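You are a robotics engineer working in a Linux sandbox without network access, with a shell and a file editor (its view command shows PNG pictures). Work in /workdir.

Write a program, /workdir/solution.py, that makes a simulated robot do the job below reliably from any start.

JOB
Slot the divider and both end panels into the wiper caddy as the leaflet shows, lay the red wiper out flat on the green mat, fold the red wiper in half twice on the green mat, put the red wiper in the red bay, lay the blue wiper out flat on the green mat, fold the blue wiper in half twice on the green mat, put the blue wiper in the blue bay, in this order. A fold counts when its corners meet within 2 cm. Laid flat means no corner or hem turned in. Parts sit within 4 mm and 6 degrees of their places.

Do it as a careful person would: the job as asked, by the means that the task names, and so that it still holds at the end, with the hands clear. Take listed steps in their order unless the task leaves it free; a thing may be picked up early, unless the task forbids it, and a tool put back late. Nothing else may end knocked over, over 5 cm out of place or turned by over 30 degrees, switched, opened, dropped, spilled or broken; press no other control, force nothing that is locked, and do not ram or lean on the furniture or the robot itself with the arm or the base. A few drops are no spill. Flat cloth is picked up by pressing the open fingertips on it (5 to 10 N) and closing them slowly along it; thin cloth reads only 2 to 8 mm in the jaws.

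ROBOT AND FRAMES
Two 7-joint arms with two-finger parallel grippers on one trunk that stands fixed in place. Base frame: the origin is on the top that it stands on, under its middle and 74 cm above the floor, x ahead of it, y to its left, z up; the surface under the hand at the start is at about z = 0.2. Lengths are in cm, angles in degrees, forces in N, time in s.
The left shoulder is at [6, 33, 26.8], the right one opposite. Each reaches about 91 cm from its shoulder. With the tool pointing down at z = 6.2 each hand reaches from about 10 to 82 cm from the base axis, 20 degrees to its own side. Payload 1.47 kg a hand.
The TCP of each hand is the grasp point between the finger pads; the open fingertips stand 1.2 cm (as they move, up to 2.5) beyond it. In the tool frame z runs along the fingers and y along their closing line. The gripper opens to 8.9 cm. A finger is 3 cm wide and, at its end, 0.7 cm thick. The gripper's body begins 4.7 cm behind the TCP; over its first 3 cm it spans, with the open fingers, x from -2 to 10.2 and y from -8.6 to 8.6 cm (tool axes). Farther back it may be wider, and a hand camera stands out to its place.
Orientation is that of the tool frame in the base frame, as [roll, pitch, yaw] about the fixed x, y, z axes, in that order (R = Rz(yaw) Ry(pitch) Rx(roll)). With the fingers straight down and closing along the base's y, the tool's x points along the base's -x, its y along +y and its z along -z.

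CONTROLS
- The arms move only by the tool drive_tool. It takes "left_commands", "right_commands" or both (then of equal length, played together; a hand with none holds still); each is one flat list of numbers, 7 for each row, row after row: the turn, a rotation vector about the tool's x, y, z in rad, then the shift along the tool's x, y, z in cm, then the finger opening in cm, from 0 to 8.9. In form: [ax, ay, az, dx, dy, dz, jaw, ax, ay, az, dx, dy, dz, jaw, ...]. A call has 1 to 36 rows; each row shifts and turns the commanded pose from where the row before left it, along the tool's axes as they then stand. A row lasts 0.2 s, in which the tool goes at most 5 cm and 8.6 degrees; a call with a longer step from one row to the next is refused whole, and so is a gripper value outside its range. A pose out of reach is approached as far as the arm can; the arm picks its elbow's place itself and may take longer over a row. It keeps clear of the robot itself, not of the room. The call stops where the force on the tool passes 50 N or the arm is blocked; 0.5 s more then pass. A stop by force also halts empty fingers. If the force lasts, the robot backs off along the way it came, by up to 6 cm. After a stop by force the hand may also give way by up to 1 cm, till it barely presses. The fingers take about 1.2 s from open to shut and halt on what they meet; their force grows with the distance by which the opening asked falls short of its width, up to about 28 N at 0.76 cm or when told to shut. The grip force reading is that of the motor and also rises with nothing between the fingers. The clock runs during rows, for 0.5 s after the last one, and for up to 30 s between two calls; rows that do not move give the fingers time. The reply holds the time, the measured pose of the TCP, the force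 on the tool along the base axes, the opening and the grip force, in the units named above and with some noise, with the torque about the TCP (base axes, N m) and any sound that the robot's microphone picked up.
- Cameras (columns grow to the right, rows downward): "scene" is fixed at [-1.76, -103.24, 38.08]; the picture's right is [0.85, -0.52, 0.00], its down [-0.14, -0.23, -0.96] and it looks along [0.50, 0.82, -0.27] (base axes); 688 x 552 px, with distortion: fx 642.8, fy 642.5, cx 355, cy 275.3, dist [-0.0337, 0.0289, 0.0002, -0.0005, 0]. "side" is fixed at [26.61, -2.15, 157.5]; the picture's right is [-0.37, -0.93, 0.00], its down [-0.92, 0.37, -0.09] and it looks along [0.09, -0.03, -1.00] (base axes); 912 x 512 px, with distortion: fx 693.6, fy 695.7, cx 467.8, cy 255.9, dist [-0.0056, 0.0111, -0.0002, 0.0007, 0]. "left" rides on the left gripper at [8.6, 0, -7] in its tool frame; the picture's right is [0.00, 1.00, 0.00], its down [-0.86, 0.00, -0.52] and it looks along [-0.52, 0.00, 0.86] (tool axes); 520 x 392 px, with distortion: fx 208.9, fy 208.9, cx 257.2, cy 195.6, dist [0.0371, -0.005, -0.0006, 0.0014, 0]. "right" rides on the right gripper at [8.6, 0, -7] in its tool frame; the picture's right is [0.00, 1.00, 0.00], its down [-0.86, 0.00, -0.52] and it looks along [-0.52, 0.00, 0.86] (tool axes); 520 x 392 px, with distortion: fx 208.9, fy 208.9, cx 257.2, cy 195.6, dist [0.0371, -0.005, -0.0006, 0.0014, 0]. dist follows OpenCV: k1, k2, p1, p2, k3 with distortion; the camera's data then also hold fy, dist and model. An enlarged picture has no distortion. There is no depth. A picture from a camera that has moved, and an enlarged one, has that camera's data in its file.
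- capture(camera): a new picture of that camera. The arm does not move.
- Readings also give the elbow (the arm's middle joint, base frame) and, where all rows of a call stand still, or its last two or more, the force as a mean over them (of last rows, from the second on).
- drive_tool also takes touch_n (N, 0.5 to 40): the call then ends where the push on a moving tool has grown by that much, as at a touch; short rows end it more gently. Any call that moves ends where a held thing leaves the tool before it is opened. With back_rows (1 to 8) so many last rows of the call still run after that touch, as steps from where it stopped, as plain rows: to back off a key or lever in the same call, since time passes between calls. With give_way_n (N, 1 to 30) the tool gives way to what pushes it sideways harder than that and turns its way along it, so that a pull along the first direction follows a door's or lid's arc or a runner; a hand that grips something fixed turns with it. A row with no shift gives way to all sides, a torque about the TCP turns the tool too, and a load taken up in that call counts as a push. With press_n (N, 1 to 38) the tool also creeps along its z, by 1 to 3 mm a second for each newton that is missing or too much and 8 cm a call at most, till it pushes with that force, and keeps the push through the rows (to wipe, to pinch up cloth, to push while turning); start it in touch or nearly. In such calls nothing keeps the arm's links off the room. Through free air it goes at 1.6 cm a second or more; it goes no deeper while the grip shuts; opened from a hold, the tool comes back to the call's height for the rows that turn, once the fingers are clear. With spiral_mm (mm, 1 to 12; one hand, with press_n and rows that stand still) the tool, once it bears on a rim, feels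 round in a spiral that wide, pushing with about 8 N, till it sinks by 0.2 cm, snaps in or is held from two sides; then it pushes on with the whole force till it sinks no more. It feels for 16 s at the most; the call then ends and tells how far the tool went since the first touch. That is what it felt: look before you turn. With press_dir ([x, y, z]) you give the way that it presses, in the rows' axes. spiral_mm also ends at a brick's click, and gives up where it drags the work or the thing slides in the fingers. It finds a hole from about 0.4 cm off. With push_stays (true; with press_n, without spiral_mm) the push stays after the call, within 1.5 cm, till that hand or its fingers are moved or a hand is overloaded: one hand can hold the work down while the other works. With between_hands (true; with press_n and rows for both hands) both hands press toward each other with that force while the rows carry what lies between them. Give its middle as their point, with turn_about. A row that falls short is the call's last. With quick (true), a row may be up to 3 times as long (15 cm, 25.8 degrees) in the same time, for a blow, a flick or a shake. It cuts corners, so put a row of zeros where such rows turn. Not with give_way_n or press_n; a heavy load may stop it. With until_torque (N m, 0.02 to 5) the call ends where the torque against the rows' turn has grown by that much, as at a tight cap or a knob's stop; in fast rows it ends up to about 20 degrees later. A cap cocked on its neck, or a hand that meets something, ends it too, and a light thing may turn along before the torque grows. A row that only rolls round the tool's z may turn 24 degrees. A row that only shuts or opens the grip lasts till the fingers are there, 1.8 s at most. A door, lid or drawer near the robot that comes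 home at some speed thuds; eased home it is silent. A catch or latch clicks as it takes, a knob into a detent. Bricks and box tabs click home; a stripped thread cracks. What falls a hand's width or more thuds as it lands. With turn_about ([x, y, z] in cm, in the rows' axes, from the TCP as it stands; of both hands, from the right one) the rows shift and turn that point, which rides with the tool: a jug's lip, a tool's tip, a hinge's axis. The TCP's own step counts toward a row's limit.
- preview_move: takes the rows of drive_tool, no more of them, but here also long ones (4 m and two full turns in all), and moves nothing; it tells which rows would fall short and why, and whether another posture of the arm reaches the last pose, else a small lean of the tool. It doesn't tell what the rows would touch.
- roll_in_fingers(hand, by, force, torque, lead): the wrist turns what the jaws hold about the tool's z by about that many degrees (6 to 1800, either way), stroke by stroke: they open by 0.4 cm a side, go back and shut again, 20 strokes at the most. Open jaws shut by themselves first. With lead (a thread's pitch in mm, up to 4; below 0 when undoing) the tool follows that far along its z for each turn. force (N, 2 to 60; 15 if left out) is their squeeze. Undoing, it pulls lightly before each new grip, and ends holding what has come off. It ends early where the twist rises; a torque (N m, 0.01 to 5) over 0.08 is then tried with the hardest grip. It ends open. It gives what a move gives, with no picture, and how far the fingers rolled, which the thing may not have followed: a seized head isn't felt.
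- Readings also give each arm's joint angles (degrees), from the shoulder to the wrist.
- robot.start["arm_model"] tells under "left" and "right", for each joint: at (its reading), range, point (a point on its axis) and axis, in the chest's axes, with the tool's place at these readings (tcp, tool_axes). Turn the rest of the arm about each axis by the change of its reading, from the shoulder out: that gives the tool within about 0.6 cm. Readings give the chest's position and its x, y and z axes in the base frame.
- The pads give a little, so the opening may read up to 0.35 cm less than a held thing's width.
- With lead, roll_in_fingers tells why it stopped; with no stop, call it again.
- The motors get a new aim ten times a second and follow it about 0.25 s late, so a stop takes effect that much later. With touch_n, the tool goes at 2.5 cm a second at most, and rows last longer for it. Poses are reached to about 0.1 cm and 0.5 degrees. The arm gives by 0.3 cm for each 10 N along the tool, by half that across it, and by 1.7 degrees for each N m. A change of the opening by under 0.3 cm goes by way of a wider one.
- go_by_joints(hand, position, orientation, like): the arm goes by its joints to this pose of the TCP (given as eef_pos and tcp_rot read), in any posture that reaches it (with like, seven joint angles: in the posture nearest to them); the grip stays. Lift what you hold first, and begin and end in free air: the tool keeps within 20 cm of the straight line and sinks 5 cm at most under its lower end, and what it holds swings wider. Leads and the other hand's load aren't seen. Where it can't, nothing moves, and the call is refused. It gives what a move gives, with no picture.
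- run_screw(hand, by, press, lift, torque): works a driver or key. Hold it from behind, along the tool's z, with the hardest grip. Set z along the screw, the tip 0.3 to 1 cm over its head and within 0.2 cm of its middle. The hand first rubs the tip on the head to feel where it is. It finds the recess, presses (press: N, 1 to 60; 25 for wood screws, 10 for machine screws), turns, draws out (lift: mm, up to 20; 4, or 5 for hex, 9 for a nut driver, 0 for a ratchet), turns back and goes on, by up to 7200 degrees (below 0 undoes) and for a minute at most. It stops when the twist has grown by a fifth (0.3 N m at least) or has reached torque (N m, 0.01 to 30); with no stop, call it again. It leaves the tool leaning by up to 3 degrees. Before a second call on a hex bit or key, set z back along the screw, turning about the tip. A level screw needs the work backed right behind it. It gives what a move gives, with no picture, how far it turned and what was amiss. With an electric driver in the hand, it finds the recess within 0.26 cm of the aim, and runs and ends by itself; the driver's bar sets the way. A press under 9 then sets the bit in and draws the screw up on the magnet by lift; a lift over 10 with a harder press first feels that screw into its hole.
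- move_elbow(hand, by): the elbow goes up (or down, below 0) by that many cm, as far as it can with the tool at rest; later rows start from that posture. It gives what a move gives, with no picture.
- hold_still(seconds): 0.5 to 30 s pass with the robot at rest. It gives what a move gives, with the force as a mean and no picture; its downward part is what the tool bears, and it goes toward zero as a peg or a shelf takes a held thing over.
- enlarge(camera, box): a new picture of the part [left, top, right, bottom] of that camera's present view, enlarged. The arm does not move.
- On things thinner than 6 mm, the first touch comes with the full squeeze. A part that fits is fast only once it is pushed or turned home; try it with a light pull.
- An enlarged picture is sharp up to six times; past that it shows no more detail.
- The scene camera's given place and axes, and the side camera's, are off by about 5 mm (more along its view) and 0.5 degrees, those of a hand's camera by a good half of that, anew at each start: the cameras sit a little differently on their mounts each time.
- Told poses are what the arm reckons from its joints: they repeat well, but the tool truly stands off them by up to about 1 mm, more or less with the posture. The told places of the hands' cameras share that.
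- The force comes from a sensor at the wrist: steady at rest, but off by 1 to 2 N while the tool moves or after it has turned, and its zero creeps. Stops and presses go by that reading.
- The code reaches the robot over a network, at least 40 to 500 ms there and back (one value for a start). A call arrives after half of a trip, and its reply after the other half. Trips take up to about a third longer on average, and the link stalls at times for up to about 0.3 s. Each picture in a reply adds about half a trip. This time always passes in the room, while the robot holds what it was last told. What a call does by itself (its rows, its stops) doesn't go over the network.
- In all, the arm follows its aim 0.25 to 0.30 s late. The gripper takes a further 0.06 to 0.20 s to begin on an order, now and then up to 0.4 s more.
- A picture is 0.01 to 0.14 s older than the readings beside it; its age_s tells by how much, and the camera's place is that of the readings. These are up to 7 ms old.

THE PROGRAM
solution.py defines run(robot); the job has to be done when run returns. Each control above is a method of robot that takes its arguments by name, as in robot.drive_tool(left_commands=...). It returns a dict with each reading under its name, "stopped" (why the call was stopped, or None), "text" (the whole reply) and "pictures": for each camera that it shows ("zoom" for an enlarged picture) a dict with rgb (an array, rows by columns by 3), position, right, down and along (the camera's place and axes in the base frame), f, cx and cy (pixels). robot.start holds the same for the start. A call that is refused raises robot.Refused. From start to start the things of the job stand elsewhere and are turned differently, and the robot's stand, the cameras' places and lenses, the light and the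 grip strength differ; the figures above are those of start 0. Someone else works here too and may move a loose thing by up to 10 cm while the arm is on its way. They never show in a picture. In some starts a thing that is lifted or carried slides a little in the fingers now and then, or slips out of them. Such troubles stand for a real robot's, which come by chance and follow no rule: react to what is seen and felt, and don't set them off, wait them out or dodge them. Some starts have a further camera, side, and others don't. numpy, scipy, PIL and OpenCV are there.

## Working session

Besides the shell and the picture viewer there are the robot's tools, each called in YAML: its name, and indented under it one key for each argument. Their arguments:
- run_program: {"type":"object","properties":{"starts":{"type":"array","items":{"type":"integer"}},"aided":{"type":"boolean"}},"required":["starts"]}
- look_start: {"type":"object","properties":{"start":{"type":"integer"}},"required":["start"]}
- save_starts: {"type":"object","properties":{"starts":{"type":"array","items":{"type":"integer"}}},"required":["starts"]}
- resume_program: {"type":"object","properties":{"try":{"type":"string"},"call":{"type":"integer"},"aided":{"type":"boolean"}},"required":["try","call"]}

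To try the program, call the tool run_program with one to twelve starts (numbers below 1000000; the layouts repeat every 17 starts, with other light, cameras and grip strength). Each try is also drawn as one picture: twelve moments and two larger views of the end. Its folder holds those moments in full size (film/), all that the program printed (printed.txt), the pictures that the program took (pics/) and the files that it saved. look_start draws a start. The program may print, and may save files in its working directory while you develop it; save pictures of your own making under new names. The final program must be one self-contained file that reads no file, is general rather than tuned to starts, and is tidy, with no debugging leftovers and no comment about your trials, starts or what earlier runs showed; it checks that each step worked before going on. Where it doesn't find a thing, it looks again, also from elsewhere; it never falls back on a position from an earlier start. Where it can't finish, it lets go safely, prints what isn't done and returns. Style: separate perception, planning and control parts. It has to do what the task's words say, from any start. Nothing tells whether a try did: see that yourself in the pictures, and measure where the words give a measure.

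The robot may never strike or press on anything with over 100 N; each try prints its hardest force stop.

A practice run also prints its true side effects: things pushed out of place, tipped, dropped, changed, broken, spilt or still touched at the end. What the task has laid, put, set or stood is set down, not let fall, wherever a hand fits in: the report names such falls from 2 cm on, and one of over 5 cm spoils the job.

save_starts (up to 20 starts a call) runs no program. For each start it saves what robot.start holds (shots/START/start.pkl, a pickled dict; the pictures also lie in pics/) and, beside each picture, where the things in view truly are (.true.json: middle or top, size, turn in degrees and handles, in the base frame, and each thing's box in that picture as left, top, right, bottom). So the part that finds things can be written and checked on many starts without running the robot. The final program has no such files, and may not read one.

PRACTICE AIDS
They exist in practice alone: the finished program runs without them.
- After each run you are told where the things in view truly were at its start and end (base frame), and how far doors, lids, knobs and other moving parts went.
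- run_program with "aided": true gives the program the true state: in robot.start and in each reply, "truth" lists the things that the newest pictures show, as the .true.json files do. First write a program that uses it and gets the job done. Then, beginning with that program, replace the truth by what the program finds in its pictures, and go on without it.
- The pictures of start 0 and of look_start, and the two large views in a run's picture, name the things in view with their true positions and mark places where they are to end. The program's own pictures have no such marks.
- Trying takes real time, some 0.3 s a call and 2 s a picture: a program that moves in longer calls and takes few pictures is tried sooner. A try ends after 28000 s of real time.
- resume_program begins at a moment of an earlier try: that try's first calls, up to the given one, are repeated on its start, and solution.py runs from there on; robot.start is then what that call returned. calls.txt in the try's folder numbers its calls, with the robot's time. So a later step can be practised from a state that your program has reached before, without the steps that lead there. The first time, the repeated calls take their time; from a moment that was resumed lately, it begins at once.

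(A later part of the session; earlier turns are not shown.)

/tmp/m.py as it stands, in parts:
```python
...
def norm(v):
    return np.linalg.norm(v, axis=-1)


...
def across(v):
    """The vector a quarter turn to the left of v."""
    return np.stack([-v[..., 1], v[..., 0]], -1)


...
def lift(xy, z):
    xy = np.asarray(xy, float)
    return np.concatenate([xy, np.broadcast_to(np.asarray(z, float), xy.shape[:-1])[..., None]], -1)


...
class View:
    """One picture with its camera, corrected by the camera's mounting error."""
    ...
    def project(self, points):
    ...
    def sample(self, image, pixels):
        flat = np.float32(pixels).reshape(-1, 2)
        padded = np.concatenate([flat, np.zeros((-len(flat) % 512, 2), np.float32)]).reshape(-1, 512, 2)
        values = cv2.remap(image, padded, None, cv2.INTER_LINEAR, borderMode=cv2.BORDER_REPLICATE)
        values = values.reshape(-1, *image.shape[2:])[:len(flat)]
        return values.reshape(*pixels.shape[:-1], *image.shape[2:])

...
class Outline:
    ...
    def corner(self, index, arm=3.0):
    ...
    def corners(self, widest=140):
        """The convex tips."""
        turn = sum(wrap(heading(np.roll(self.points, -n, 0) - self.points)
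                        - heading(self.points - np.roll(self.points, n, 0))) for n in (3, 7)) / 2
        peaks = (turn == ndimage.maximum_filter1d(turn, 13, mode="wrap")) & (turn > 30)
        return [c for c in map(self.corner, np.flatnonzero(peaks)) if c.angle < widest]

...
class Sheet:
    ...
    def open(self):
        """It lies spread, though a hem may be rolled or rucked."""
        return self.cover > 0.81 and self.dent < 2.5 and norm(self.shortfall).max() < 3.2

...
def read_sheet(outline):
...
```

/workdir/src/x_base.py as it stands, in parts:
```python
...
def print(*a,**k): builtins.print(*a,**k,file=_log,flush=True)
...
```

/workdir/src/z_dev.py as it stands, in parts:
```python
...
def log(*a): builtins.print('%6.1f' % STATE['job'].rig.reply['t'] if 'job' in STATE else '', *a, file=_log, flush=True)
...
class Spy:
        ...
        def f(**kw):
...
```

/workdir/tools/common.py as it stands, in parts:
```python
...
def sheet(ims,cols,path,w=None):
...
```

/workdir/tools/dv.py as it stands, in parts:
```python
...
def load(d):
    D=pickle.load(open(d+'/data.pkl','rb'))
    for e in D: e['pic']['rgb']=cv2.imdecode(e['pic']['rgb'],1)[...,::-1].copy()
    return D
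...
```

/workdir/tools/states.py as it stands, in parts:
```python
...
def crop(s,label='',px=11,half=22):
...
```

View /workdir/v/a.png

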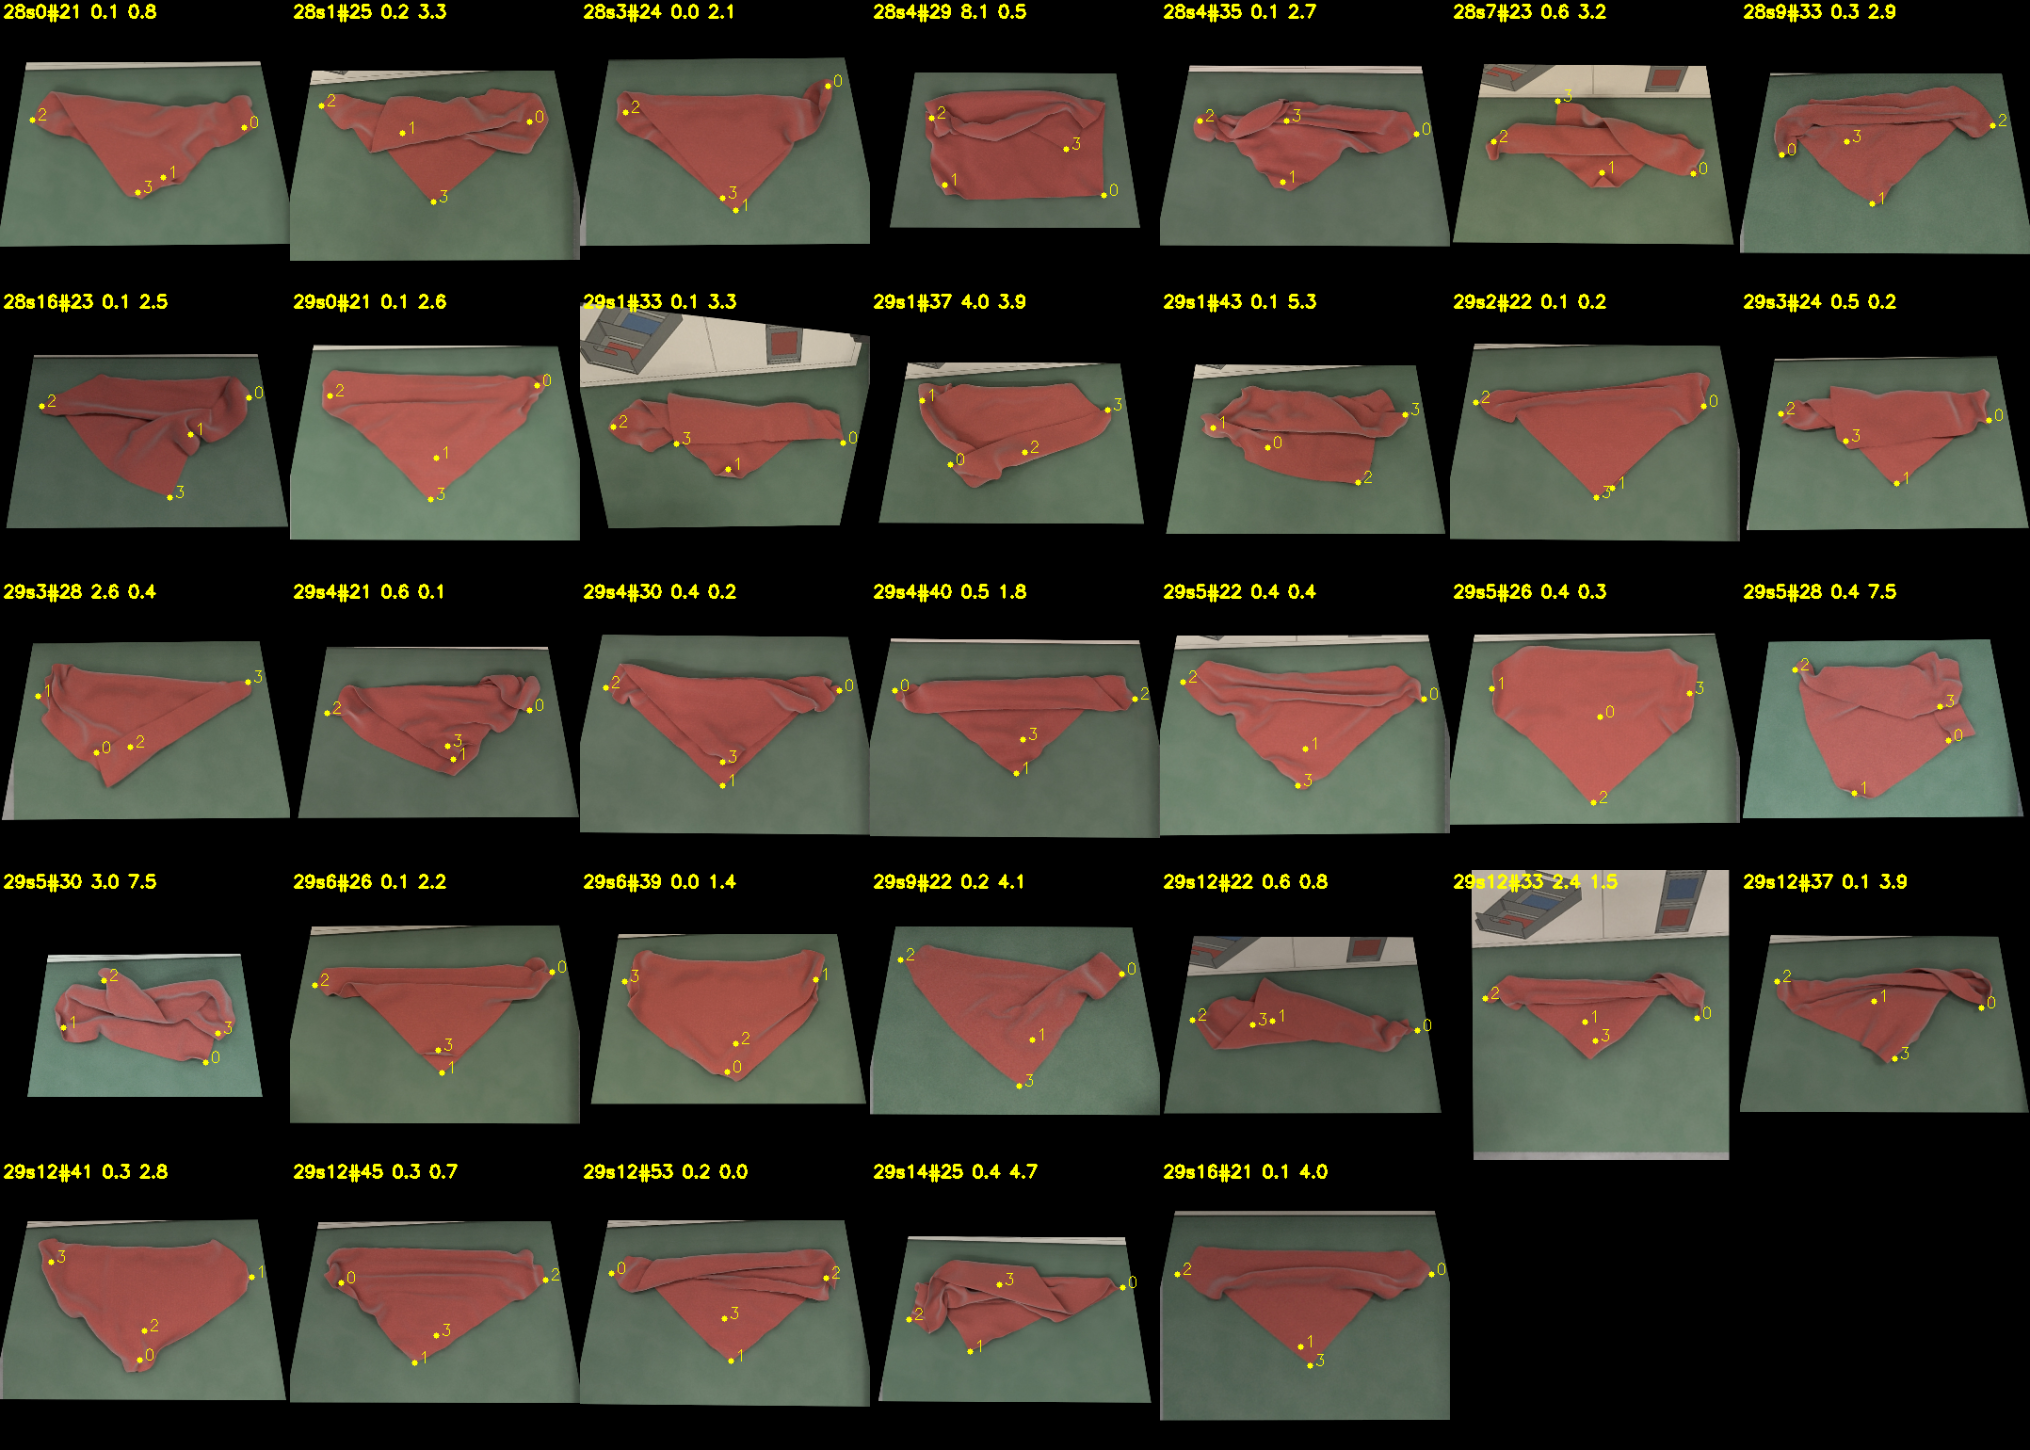

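```bash
cd /workdir && cat > /tmp/q11.py <<'E'
import sys; sys.path[:0]=['/workdir/tools']
from states import *
S=pickle.load(open('/tmp/S.pkl','rb'))
A=[s for s in S if s['act']==('start',) and s['o'].area<.4*756 and s['run'][:3]=='029']
ims=[]
for s in A:
    ims.append(crop(s,px=11,half=14))
for s in A:
    if 'next' in s: ims.append(crop(s['next'],px=7))
print(len(ims)); sheet(ims,6,'/workdir/v/a.png',330)
E
python /tmp/q11.py
```

```text
22
```

View /workdir/v/a.png

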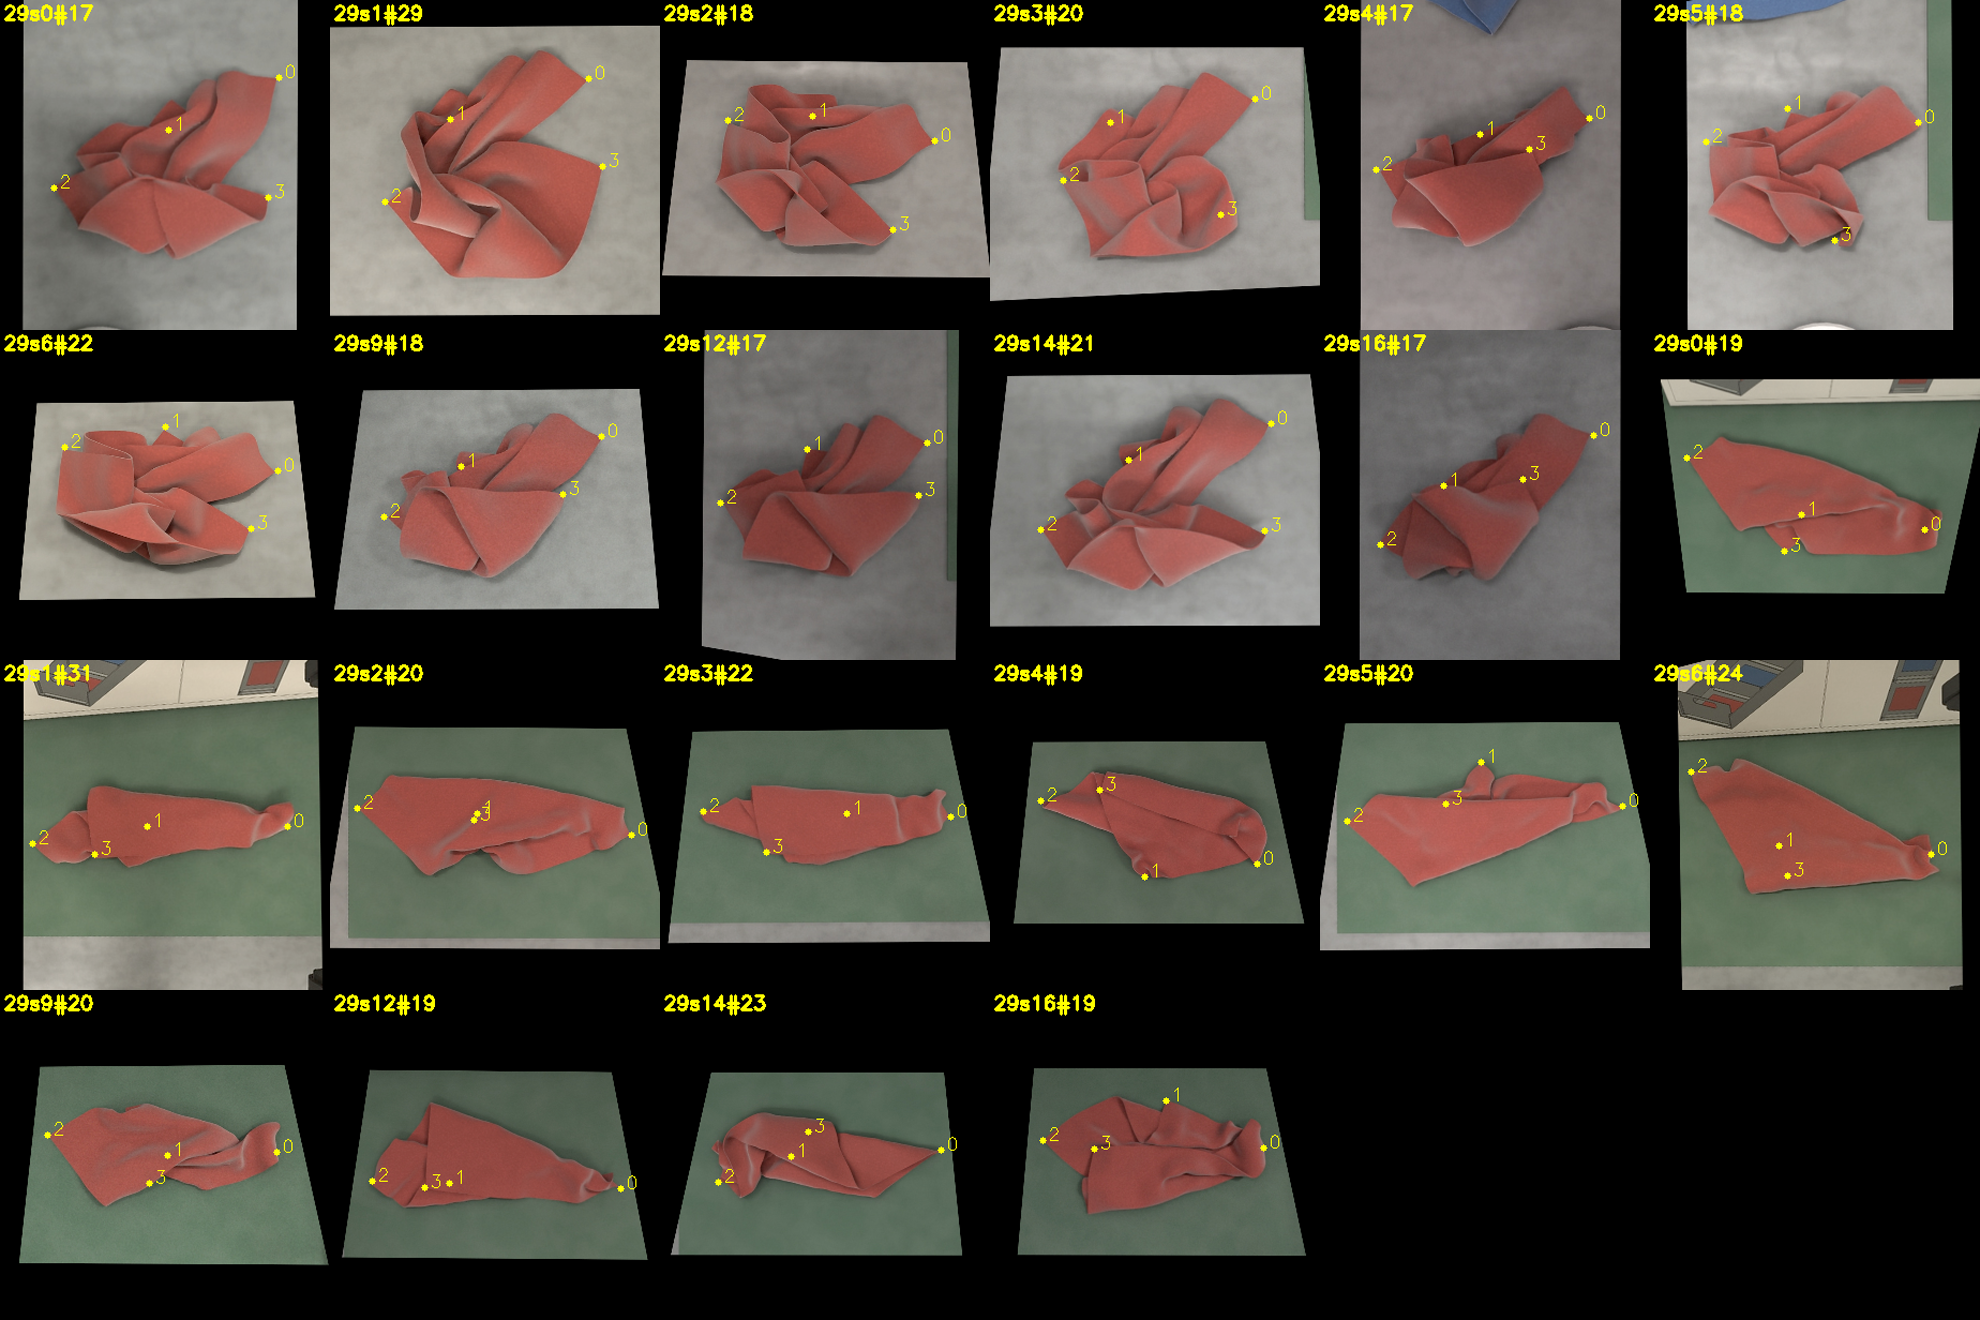

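```bash
cd /workdir && cat > /tmp/q12.py <<'E'
import sys; sys.path[:0]=['/workdir/tools']
from states import *
S=pickle.load(open('/tmp/S.pkl','rb'))
ims=[]
for s in S:
    if s['act'] and s['act'][0]=='S' and s['run'][:3]=='029':
        sh=m.read_sheet(s['o'])
        if sh.flat: continue
        im=crop(s,f"{s['act'][1]:.1f}",px=10,half=17)
        cv2.putText(im,f"c{sh.cover:.2f} d{sh.dent:.1f} s{m.norm(sh.shortfall).max():.1f} a{max(abs(c.angle-90) for c in sh.corners):.0f} r{max(c.roughness for c in sh.corners):.2f} z{s['top']}",(3,330),0,.55,(255,255,255),2)
        ims.append(im)
print(len(ims)); sheet(ims,6,'/workdir/v/a.png',340)
E
RAW=1 python /tmp/q12.py
```

```text
25
```

View /workdir/v/a.png

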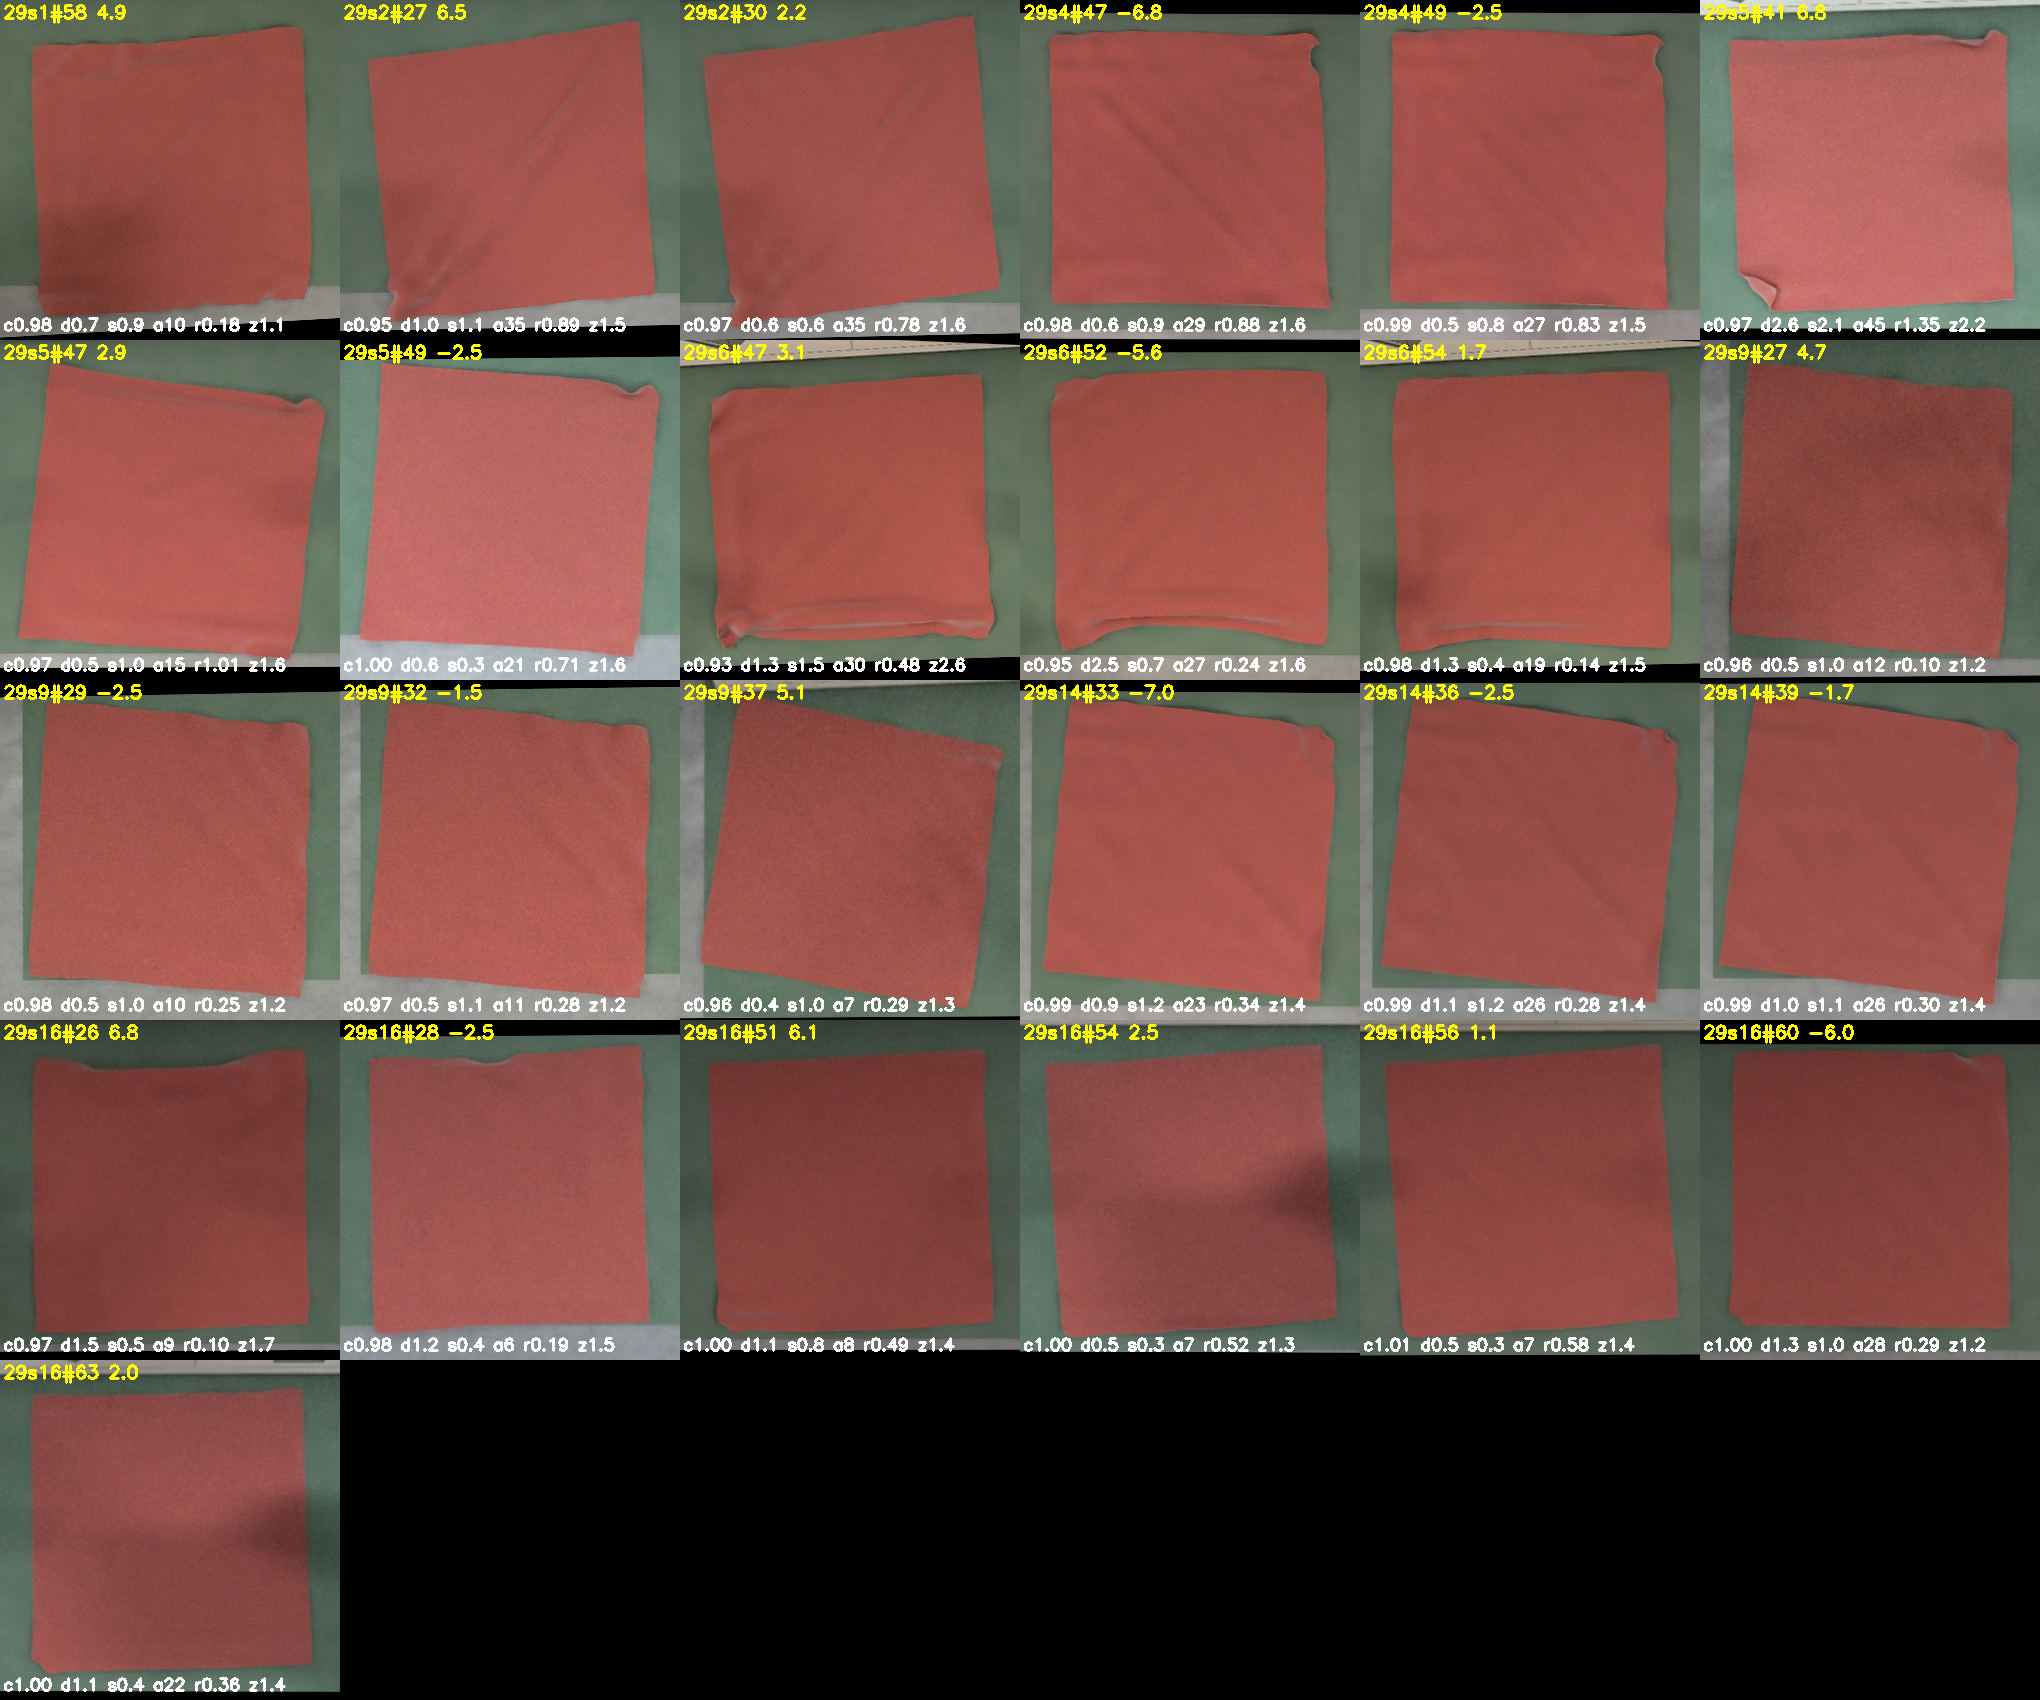

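```bash
cd /workdir && cat exp/k1.py | head -70; cat runs/030*/log.txt | cut -c1-200 | head -60
```

```text
def experiment(job):
    rig = job.rig; R = rig.robot; h = 'left'
    def show(tag):
        r = rig.reply; J = np.array(r[h + '_joint angles']); log(tag, r1(r[h + '_eef_pos']), r1(r[h + '_tcp_rot']), 'az', round(-azimuth(h, r[h + '_eef_pos'])), J.round().astype(int).tolist(), r1(r[h + '_elbow']))
    def joints(p, j2=0, j4=120, j6=70):
        az = azimuth(h, p); like = [-SIDE[h] * az, j2, 0, j4, 0, j6, SIDE[h] * (p[3] - az) - 180]
        try: rig.reply = R.go_by_joints(hand=h, position=[float(v) for v in p[:3]], orientation=[float(v) for v in attitude(p).as_euler('xyz', degrees=True)], like=[float(v) for v in like])
        except R.Refused as e: log('refused', e); return
        rig.at[h] = p.copy(); show('JOINTS')
    rig.travel({'right': resting('right')}); show('start')
    joints(pose((32, 33), 25, 40, OPEN), -30, 150, 50)
    for k in range(4): rig.move({h: rig.at[h] + [0, 0, 0, 70, 0, 0, 0]}); show('yaw')
    joints(rig.at[h], -30, 150, 50)
    for k in range(4): rig.shift([h], (4, -10)); show('across')
    rig.reply = R.move_elbow(hand=h, by=30); show('ELBOW')
    for k in range(2): rig.move({h: rig.at[h] - [0, 0, 0, 120, 0, 0, 0]}); show('yaw')
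    for k in range(4): rig.shift([h], (-4, 10)); show('back')
    for k in range(3): rig.shift([h], (-2, 10)); show('out')
    rig.reply = R.move_elbow(hand=h, by=30); show('ELBOW')
    joints(pose((40, 0), 25, 200, OPEN))
    joints(pose((30, 50), 35, 60, OPEN))
    joints(pose((30, 20), 15, 0, OPEN, (0, 12)))
    joints(pose((30, 20), 15, 290, OPEN, (0, 12)))
    for k in range(2): rig.shift([h], dz=10); show('up')
    rig.shift([h], dz=-20); show('down')
    rig.move({h: pose((40, 0), 25, 100, OPEN)}, speed=12, turn=24, quick=True); show('quick'); rig.shift([h]); show('still')
    rig.move({h: pose((30, 50), 35, 260, OPEN)}, speed=9, turn=16, quick=True); show('quick'); rig.shift([h]); show('still')
    joints(pose((40, -50), 30, 100, OPEN))
    joints(pose((32, -40), 32, 100, OPEN))
    for x in (24, 22, 20, 18): joints(pose((x, 33), 15, 90, OPEN), -30, 160, 30); log(rig.can({h: moved(rig.at[h], z=2.9)}))
   6.3 start [37.8, 10.2, 33.7] [-180.0, 0.0, -180.0] az 36 [50, -17, -12, 116, -4, 81, -141] [4.4, 36.7, 56.3]
   8.1 JOINTS [32.0, 33.0, 24.9] [-179.8, 0.1, -139.9] az 0 [4, -45, -3, 150, -2, 74, -138] [-10.8, 34.6, 51.3]
  10.5 yaw [32.0, 33.0, 24.9] [179.9, 0.2, -69.7] az 0 [-13, -45, 10, 150, 8, 75, -78] [-10.3, 28.2, 51.2]
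  12.9 yaw [32.0, 33.0, 25.0] [-179.9, 0.2, 0.1] az 0 [-32, -49, 24, 149, 18, 78, -19] [-9.0, 21.2, 49.7]
  15.3 yaw [32.0, 33.0, 25.0] [-179.9, -0.2, 70.1] az 0 [-50, -57, 36, 148, 29, 84, 38] [-6.0, 13.9, 46.3]
  17.7 yaw [32.0, 33.0, 25.0] [179.9, -0.3, 140.2] az 0 [-68, -70, 44, 146, 40, 96, 95] [-0.5, 7.4, 40.5]
  19.7 JOINTS [32.0, 33.0, 25.0] [-180.0, 0.0, 139.9] az 0 [-2, -44, 2, 150, 1, 74, 139] [-10.7, 32.2, 51.5]
  21.7 across [36.0, 23.2, 25.0] [-180.0, 0.1, 139.9] az 18 [2, -33, 14, 142, 8, 70, 151] [-5.5, 32.1, 54.2]
  22.9 across [40.0, 13.0, 25.0] [179.9, -0.1, 139.8] az 30 [3, -17, 25, 129, 8, 67, 164] [1.9, 31.0, 56.2]
  25.3 across [43.9, 3.2, 25.0] [179.9, -0.2, 139.9] az 38 [-67, -50, 79, 107, 49, 87, 143] [2.2, 10.9, 46.3]
  26.6 across [47.9, -6.9, 25.0] [180.0, 0.0, 139.8] az 44 [-84, -53, 94, 83, 53, 91, 154] [8.8, 9.0, 44.2]
  26.6       ! left hand out of reach, approached as far as the arm can: row 1
  28.2 ELBOW [47.9, -6.9, 25.1] [180.0, 0.0, 139.8] az 44 [-106, -25, 141, 86, 16, 75, 173] [13.5, 18.4, 51.6]
  32.6 yaw [48.0, -7.0, 25.0] [180.0, 0.0, 20.0] az 44 [-110, -24, 147, 86, 13, 74, 55] [14.3, 19.1, 51.8]
  36.1 yaw [47.9, -7.0, 25.0] [-180.0, -0.1, -100.0] az 44 [-111, -24, 148, 86, 13, 74, -64] [14.3, 19.2, 51.8]
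  38.1 back [44.0, 3.0, 25.0] [-180.0, 0.0, -99.9] az 38 [-103, -3, 141, 111, 2, 67, -63] [10.5, 28.5, 55.9]
  39.3 back [40.0, 13.0, 25.0] [-179.9, -0.1, -99.9] az 31 [-109, 19, 144, 129, -12, 67, -59] [7.0, 39.4, 55.9]
  40.5 back [36.0, 23.0, 25.0] [-179.9, -0.2, -99.9] az 19 [-120, 39, 147, 141, -21, 73, -61] [0.9, 47.3, 52.4]
  41.7 back [32.0, 33.0, 25.0] [-179.9, -0.2, -99.9] az 0 [-132, 56, 145, 148, -28, 84, -69] [-6.5, 51.4, 46.6]
  42.9 out [30.0, 43.0, 25.1] [-179.9, -0.2, -99.8] az -23 [-141, 65, 139, 147, -37, 91, -82] [-11.1, 51.5, 42.6]
  44.1 out [27.9, 53.0, 25.0] [-179.9, -0.2, -99.9] az -42 [-146, 69, 130, 140, -45, 96, -95] [-13.5, 50.9, 40.5]
  45.3 out [25.9, 63.0, 25.0] [-179.9, -0.2, -99.9] az -56 [-146, 69, 122, 130, -53, 99, -108] [-13.5, 51.3, 39.8]
  45.3       ! left hand out of reach, approached as far as the arm can: row 1
  46.6 ELBOW [26.0, 63.0, 25.1] [179.9, 0.0, -99.9] az -56 [-173, 39, 128, 133, -31, 76, -128] [-9.4, 39.2, 51.5]
  52.1 JOINTS [40.1, -0.1, 25.0] [-179.8, 0.0, 19.9] az 44 [28, 0, 16, 113, 0, 67, 64] [9.9, 29.3, 56.1]
  57.7 JOINTS [30.0, 50.0, 35.0] [179.8, 0.1, -120.0] az -35 [-15, -37, -14, 128, -8, 88, -146] [-7.5, 30.7, 53.3]
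  59.7 JOINTS [29.9, 20.0, 15.0] [179.9, -12.0, -179.9] az 29 [48, -26, -22, 153, -5, 63, -149] [1.6, 40.7, 55.2]
  65.8 JOINTS [30.0, 20.0, 15.0] [-168.7, -4.0, 109.6] az 28 [2, -26, 22, 152, 15, 64, 123] [-2.5, 31.4, 55.3]
  67.0 up [29.9, 20.0, 25.0] [-168.8, -3.9, 109.6] az 29 [2, -33, 18, 140, 13, 83, 124] [-5.8, 31.7, 54.1]
  68.2 up [29.9, 20.0, 35.0] [-168.8, -3.9, 109.6] az 28 [1, -32, 16, 123, 12, 99, 124] [-5.3, 31.7, 54.3]
  69.8 down [30.0, 20.1, 15.0] [-168.5, -4.1, 109.5] az 28 [2, -26, 22, 152, 15, 65, 123] [-2.5, 31.4, 55.3]
  72.2 quick [39.9, 0.0, 24.9] [179.7, 0.2, -80.4] az 44 [27, 0, 17, 113, 0, 67, -36] [9.9, 29.3, 56.1]
  73.0 still [40.0, 0.0, 25.0] [179.8, 0.1, -80.0] az 44 [27, 0, 17, 113, 0, 67, -36] [9.8, 29.3, 56.1]
  75.6 quick [29.9, 50.2, 35.0] [180.0, 0.3, 80.4] az -36 [-25, -36, -8, 128, -4, 88, 50] [-6.0, 28.2, 53.6]
  76.4 still [29.9, 50.1, 35.0] [-179.9, 0.0, 80.2] az -35 [-25, -36, -7, 128, -4, 87, 50] [-6.1, 28.2, 53.6]
  76.4 refused it found no way there; nothing moved
  76.4 refused it found no way there; nothing moved
  80.0 JOINTS [24.0, 33.0, 15.0] [179.7, -0.1, -90.2] az 0 [1, -65, -2, 175, -1, 71, -89] [-18.3, 33.7, 43.9]
  80.0 True
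  81.0 JOINTS [22.0, 33.0, 15.0] [179.9, 0.1, -90.0] az 0 [1, -74, -1, 177, -1, 77, -89] [-20.7, 33.7, 40.0]
  81.0       preview: left hand would fall short: row 1 (row 1: joint 2, 4 at its end (1 is at the shoulder); short by 3.8 cm and 0.0 degrees;
  81.0 False
  81.0 refused it found no way there; nothing moved
  81.0       preview: left hand would fall short: row 1 (row 1: joint 2, 4 at its end (1 is at the shoulder); short by 3.8 cm and 0.0 degrees;
  81.0 False
  81.0 refused it found no way there; nothing moved
  81.0       preview: left hand would fall short: row 1 (row 1: joint 2, 4 at its end (1 is at the shoulder); short by 3.8 cm and 0.0 degrees;
  81.0 False
  81.0 end; real 84
```

```bash
cd /workdir && cat src/c_things.py | head -80; tail -5 runs/029_start2/calls.txt; ls runs/029_start2
```

```text
@dataclass
class Mat:
    """The free part of the mat, in a frame at its near left corner: x away from the robot, y to the left."""
    frame: Frame
    foot: tuple

    def depth(self, y):
        """How far the mat is free before the leaflet's foot."""
        point, direction = self.foot
        return point[0] + (y - point[1]) * direction[0] / direction[1]


def find_mat(views, caddy):
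    """The mat's near and left edges and the foot of the leaflet, left of the caddy."""
    xs, ys = np.arange(-32, 26, 0.2), np.arange(CADDY_HALF[1] + 1, 70, 0.2)
    grid = caddy.out(np.stack(np.meshgrid(xs, ys, indexing="ij"), -1))
    points = lift(grid, MAT_TOP)
    green, seen = np.full(grid.shape[:2], -1.0), np.zeros(grid.shape[:2], bool)
    for view in views:
        shown = view.shows(points)
        green = np.where(shown & ~seen, view.sample(view.tint("green"), view.project(points)), green)
        seen |= shown
    level = np.percentile(green[40:190, 20:190], 70)
    if level < TINT_LEAST["green"]:
        raise Trouble("the green mat is not in sight")
    parts, count = ndimage.label(ndimage.binary_opening(green > 0.55 * level, iterations=3))
    mat = np.isin(parts, 1 + np.flatnonzero(np.bincount(parts[40:230, 20:190].ravel(), minlength=count + 1)[1:] > 400))
    inside = ndimage.binary_erosion(seen, iterations=3)

    def border(cells):
        cells = [cell for cell in cells if mat[cell] and inside[cell]]
        if len(cells) < 25:
            raise Trouble("an edge of the green mat is not in sight")
        found = np.array([grid[cell] for cell in cells])
        lines = [(a, unit(b - a)) for a, b in itertools.combinations(found[::max(1, len(found) // 25)], 2)]
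        near = max((np.abs((found - p) @ across(d)) < 0.3 for p, d in lines), key=np.sum)
        return fit_line(found[near])

    columns = np.flatnonzero(mat.sum(0) > 60)[15:-15]
    rows = np.flatnonzero(mat.sum(1) > 100)[8:-8]
    near = border([(mat[:, j].argmax(), j) for j in columns])
    far = border([(len(xs) - 1 - mat[::-1, j].argmax(), j) for j in columns])
    left = border([(i, len(ys) - 1 - mat[i, ::-1].argmax()) for i in rows])
    if abs(near[1] @ left[1]) > 0.04 or abs(near[1] @ across(far[1])) > 0.25:
        raise Trouble("the edges of the green mat do not fit together")
    frame = Frame(crossing(near, left), caddy.angle + wrap(heading(near[1]) - 90 - caddy.angle, 180))
    return Mat(frame, (frame.into(far[0]), far[1] @ frame.axes.T))


# ---------------------------------------------------------------- perception: panels

@dataclass
class Panel:
    kind: str
    frame: Frame
    floor: float = MAT_TOP
    score: float = 0.0

    @property
    def top(self):
        return self.floor + PANEL_HEIGHT[self.kind]

    def ridge(self):
        """Points along its upper edge."""
        return lift(self.frame.out([[u, 0.0] for u in np.linspace(-PANEL_HALF, PANEL_HALF, 25)]), self.top)

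    def distance(self, other):
        return norm(self.ridge()[:, None, :2] - other.ridge()[:, :2]).min()


def panel_edges(kind):
    """Points on a panel's edges, with the edges' directions and numbers, in the panel's own frame."""
    (a, b), height, sole = FOOT_HALF, PANEL_HEIGHT[kind], 0.25
    lines = [((-a, b, sole), (a, b, sole), 20), ((-a, -b, sole), (a, -b, sole), 20),
             ((-8.3, 0, height), (8.3, 0, height), 20),
             ((a, -b, sole), (a, b, sole), 6), ((-a, -b, sole), (-a, b, sole), 6),
             ((PANEL_HALF, 0, 0.8), (PANEL_HALF, 0, height - 0.6), 6),
             ((-PANEL_HALF, 0, 0.8), (-PANEL_HALF, 0, height - 0.6), 6)]
329 593.8 s drive_tool
330 593.9 s preview_move
331 595.0 s drive_tool
332 595.9 s drive_tool
333 596.0 s enlarge
calls.pkl
calls.txt
data.pkl
film
film.png
log.txt
pics
printed.txt
solution.py
```

```bash
cd /workdir && cat > /tmp/q13.py <<'E'
import sys; sys.path[:0]=['/workdir/tools']
from states import *
from scipy import ndimage
S=pickle.load(open('/tmp/S.pkl','rb'))
PX=0.1
def rect(s):
    e=s['e']; pic=dict(e['pic']); pic['rgb']=cv2.imdecode(pic['rgb'],1)[...,::-1].copy() if pic['rgb'].ndim<3 else pic['rgb']
    v=m.View(pic,e['hand'],e['err']); o=s['o']; low=o.points.min(0)-1; n=((o.points.max(0)+1-low)/PX).astype(int)
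    G=low+PX*np.stack(np.meshgrid(np.arange(n[0]),np.arange(n[1]),indexing='ij'),-1)
    im=v.sample(v.rgb,v.project(m.lift(G,.45))); mask=np.zeros(n,np.uint8); cv2.fillPoly(mask,[np.int32((o.points-low)[:,::-1]/PX)],1)
    return G,im,ndimage.distance_transform_edt(mask)*PX
rows=[]; ims=[]
for s in S:
    if s['C'] is None or not s['o'].whole: continue
    G,im,depth=rect(s); L=np.log(im.sum(-1)+30); inside=depth>.45
    E=ndimage.gaussian_gradient_magnitude(L,1.2)/PX; E=np.where(inside,E,0)
    grey=im.min(-1)/(im.max(-1)+10); grey=ndimage.gaussian_filter(grey,1)-np.median(grey[inside]); rim=(depth>.25)&(depth<.55)
    s['noise']=np.median(E[inside])
    for t in s['o'].corners():
        d=m.norm(G-t.point); f=[]
        for r in (2.5,4.5,6.5):
            k=inside&(d<r); f.append(np.percentile(E[k],96) if k.sum()>5 else 1.)
        side=(G-t.point)@m.across(t.inward)>0; sh=[]
        for sg in (side,~side):
            k=rim&sg&(d>1)&(d<5); sh.append(np.mean(grey[k]) if k.sum()>5 else .1)
        long=s['o'].corner(t.index,7.0)
        off=m.norm(s['C'][:,:2]-t.point); 
        a=s['act'][0] if s['act'] else '?'; tr=s['e'].get('trail'); 
        behind=(s['o'].points@tr).max()-t.point@tr if tr is not None else -1
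        rows.append((s['run'],s['n'],a,[off.min(),np.sort(off)[1],t.angle,t.roughness,t.doubt,*f,max(sh),min(sh),long.angle,long.roughness,m.norm(t.point-s['o'].middle),behind,s['o'].area/756,s['noise']]))
    if s['act'] and s['act'][0]=='D' and len(ims)<12: ims.append(np.pad(np.uint8(np.clip(E*400,0,255))[::-1,::-1,None].repeat(3,2),((0,max(0,330-E.shape[0])),(0,max(0,440-E.shape[1])),(0,0)))[:330,:440].copy())
pickle.dump(rows,open('/tmp/tips.pkl','wb')); print(len(rows)); sheet(ims,4,'/workdir/v/a.png',440)
A=np.array([r[3] for r in rows]); y=A[:,0]<.9; k=A[:,14]<.8
from scipy.stats import mannwhitneyu
for j,nm in enumerate('off off2 angle rough doubt e2 e4 e6 shmax shmin langle lrough dist behind cover noise'.split()):
    x=A[k,j] if 'angle' not in nm else abs(A[k,j]-88)
    print(nm,round(mannwhitneyu(x[~y[k]],x[y[k]]).statistic/(~y[k]).sum()/y[k].sum(),2),np.percentile(x[y[k]],[10,50,90]).round(2),np.percentile(x[~y[k]],[10,50,90]).round(2))
print(y[k].mean(),k.sum())
E
python /tmp/q13.py
```

```text
2273
off 1.0 [0.1  0.29 0.65] [1.46 4.07 9.28]
off2 0.53 [ 3.87 12.06 21.94] [ 6.69 12.92 20.86]
angle 0.69 [ 1.74 10.   38.32] [ 4.39 27.23 47.1 ]
rough 0.55 [0.04 0.19 0.76] [0.06 0.26 0.68]
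doubt 0.65 [0.38 1.3  4.35] [0.86 2.09 3.95]
e2 0.66 [0.1  0.2  0.95] [0.13 0.38 1.25]
e4 0.63 [0.11 0.3  1.03] [0.15 0.53 1.27]
e6 0.6 [0.12 0.39 1.1 ] [0.16 0.56 1.29]
shmax 0.57 [0.02 0.06 0.13] [0.02 0.08 0.14]
shmin 0.55 [-0.01  0.02  0.06] [-0.01  0.02  0.07]
langle 0.62 [ 1.88 12.71 47.56] [ 3.55 23.12 55.64]
lrough 0.58 [0.18 1.2  2.43] [0.32 1.48 2.56]
dist 0.42 [ 9.05 15.28 17.92] [ 8.13 14.   17.32]
behind 0.49 [-1.  -1.  20.5] [-1.   -1.   22.03]
cover 0.44 [0.23 0.42 0.73] [0.21 0.4  0.63]
noise 0.53 [0.06 0.07 0.11] [0.06 0.08 0.11]
0.37888198757763975 1610
```

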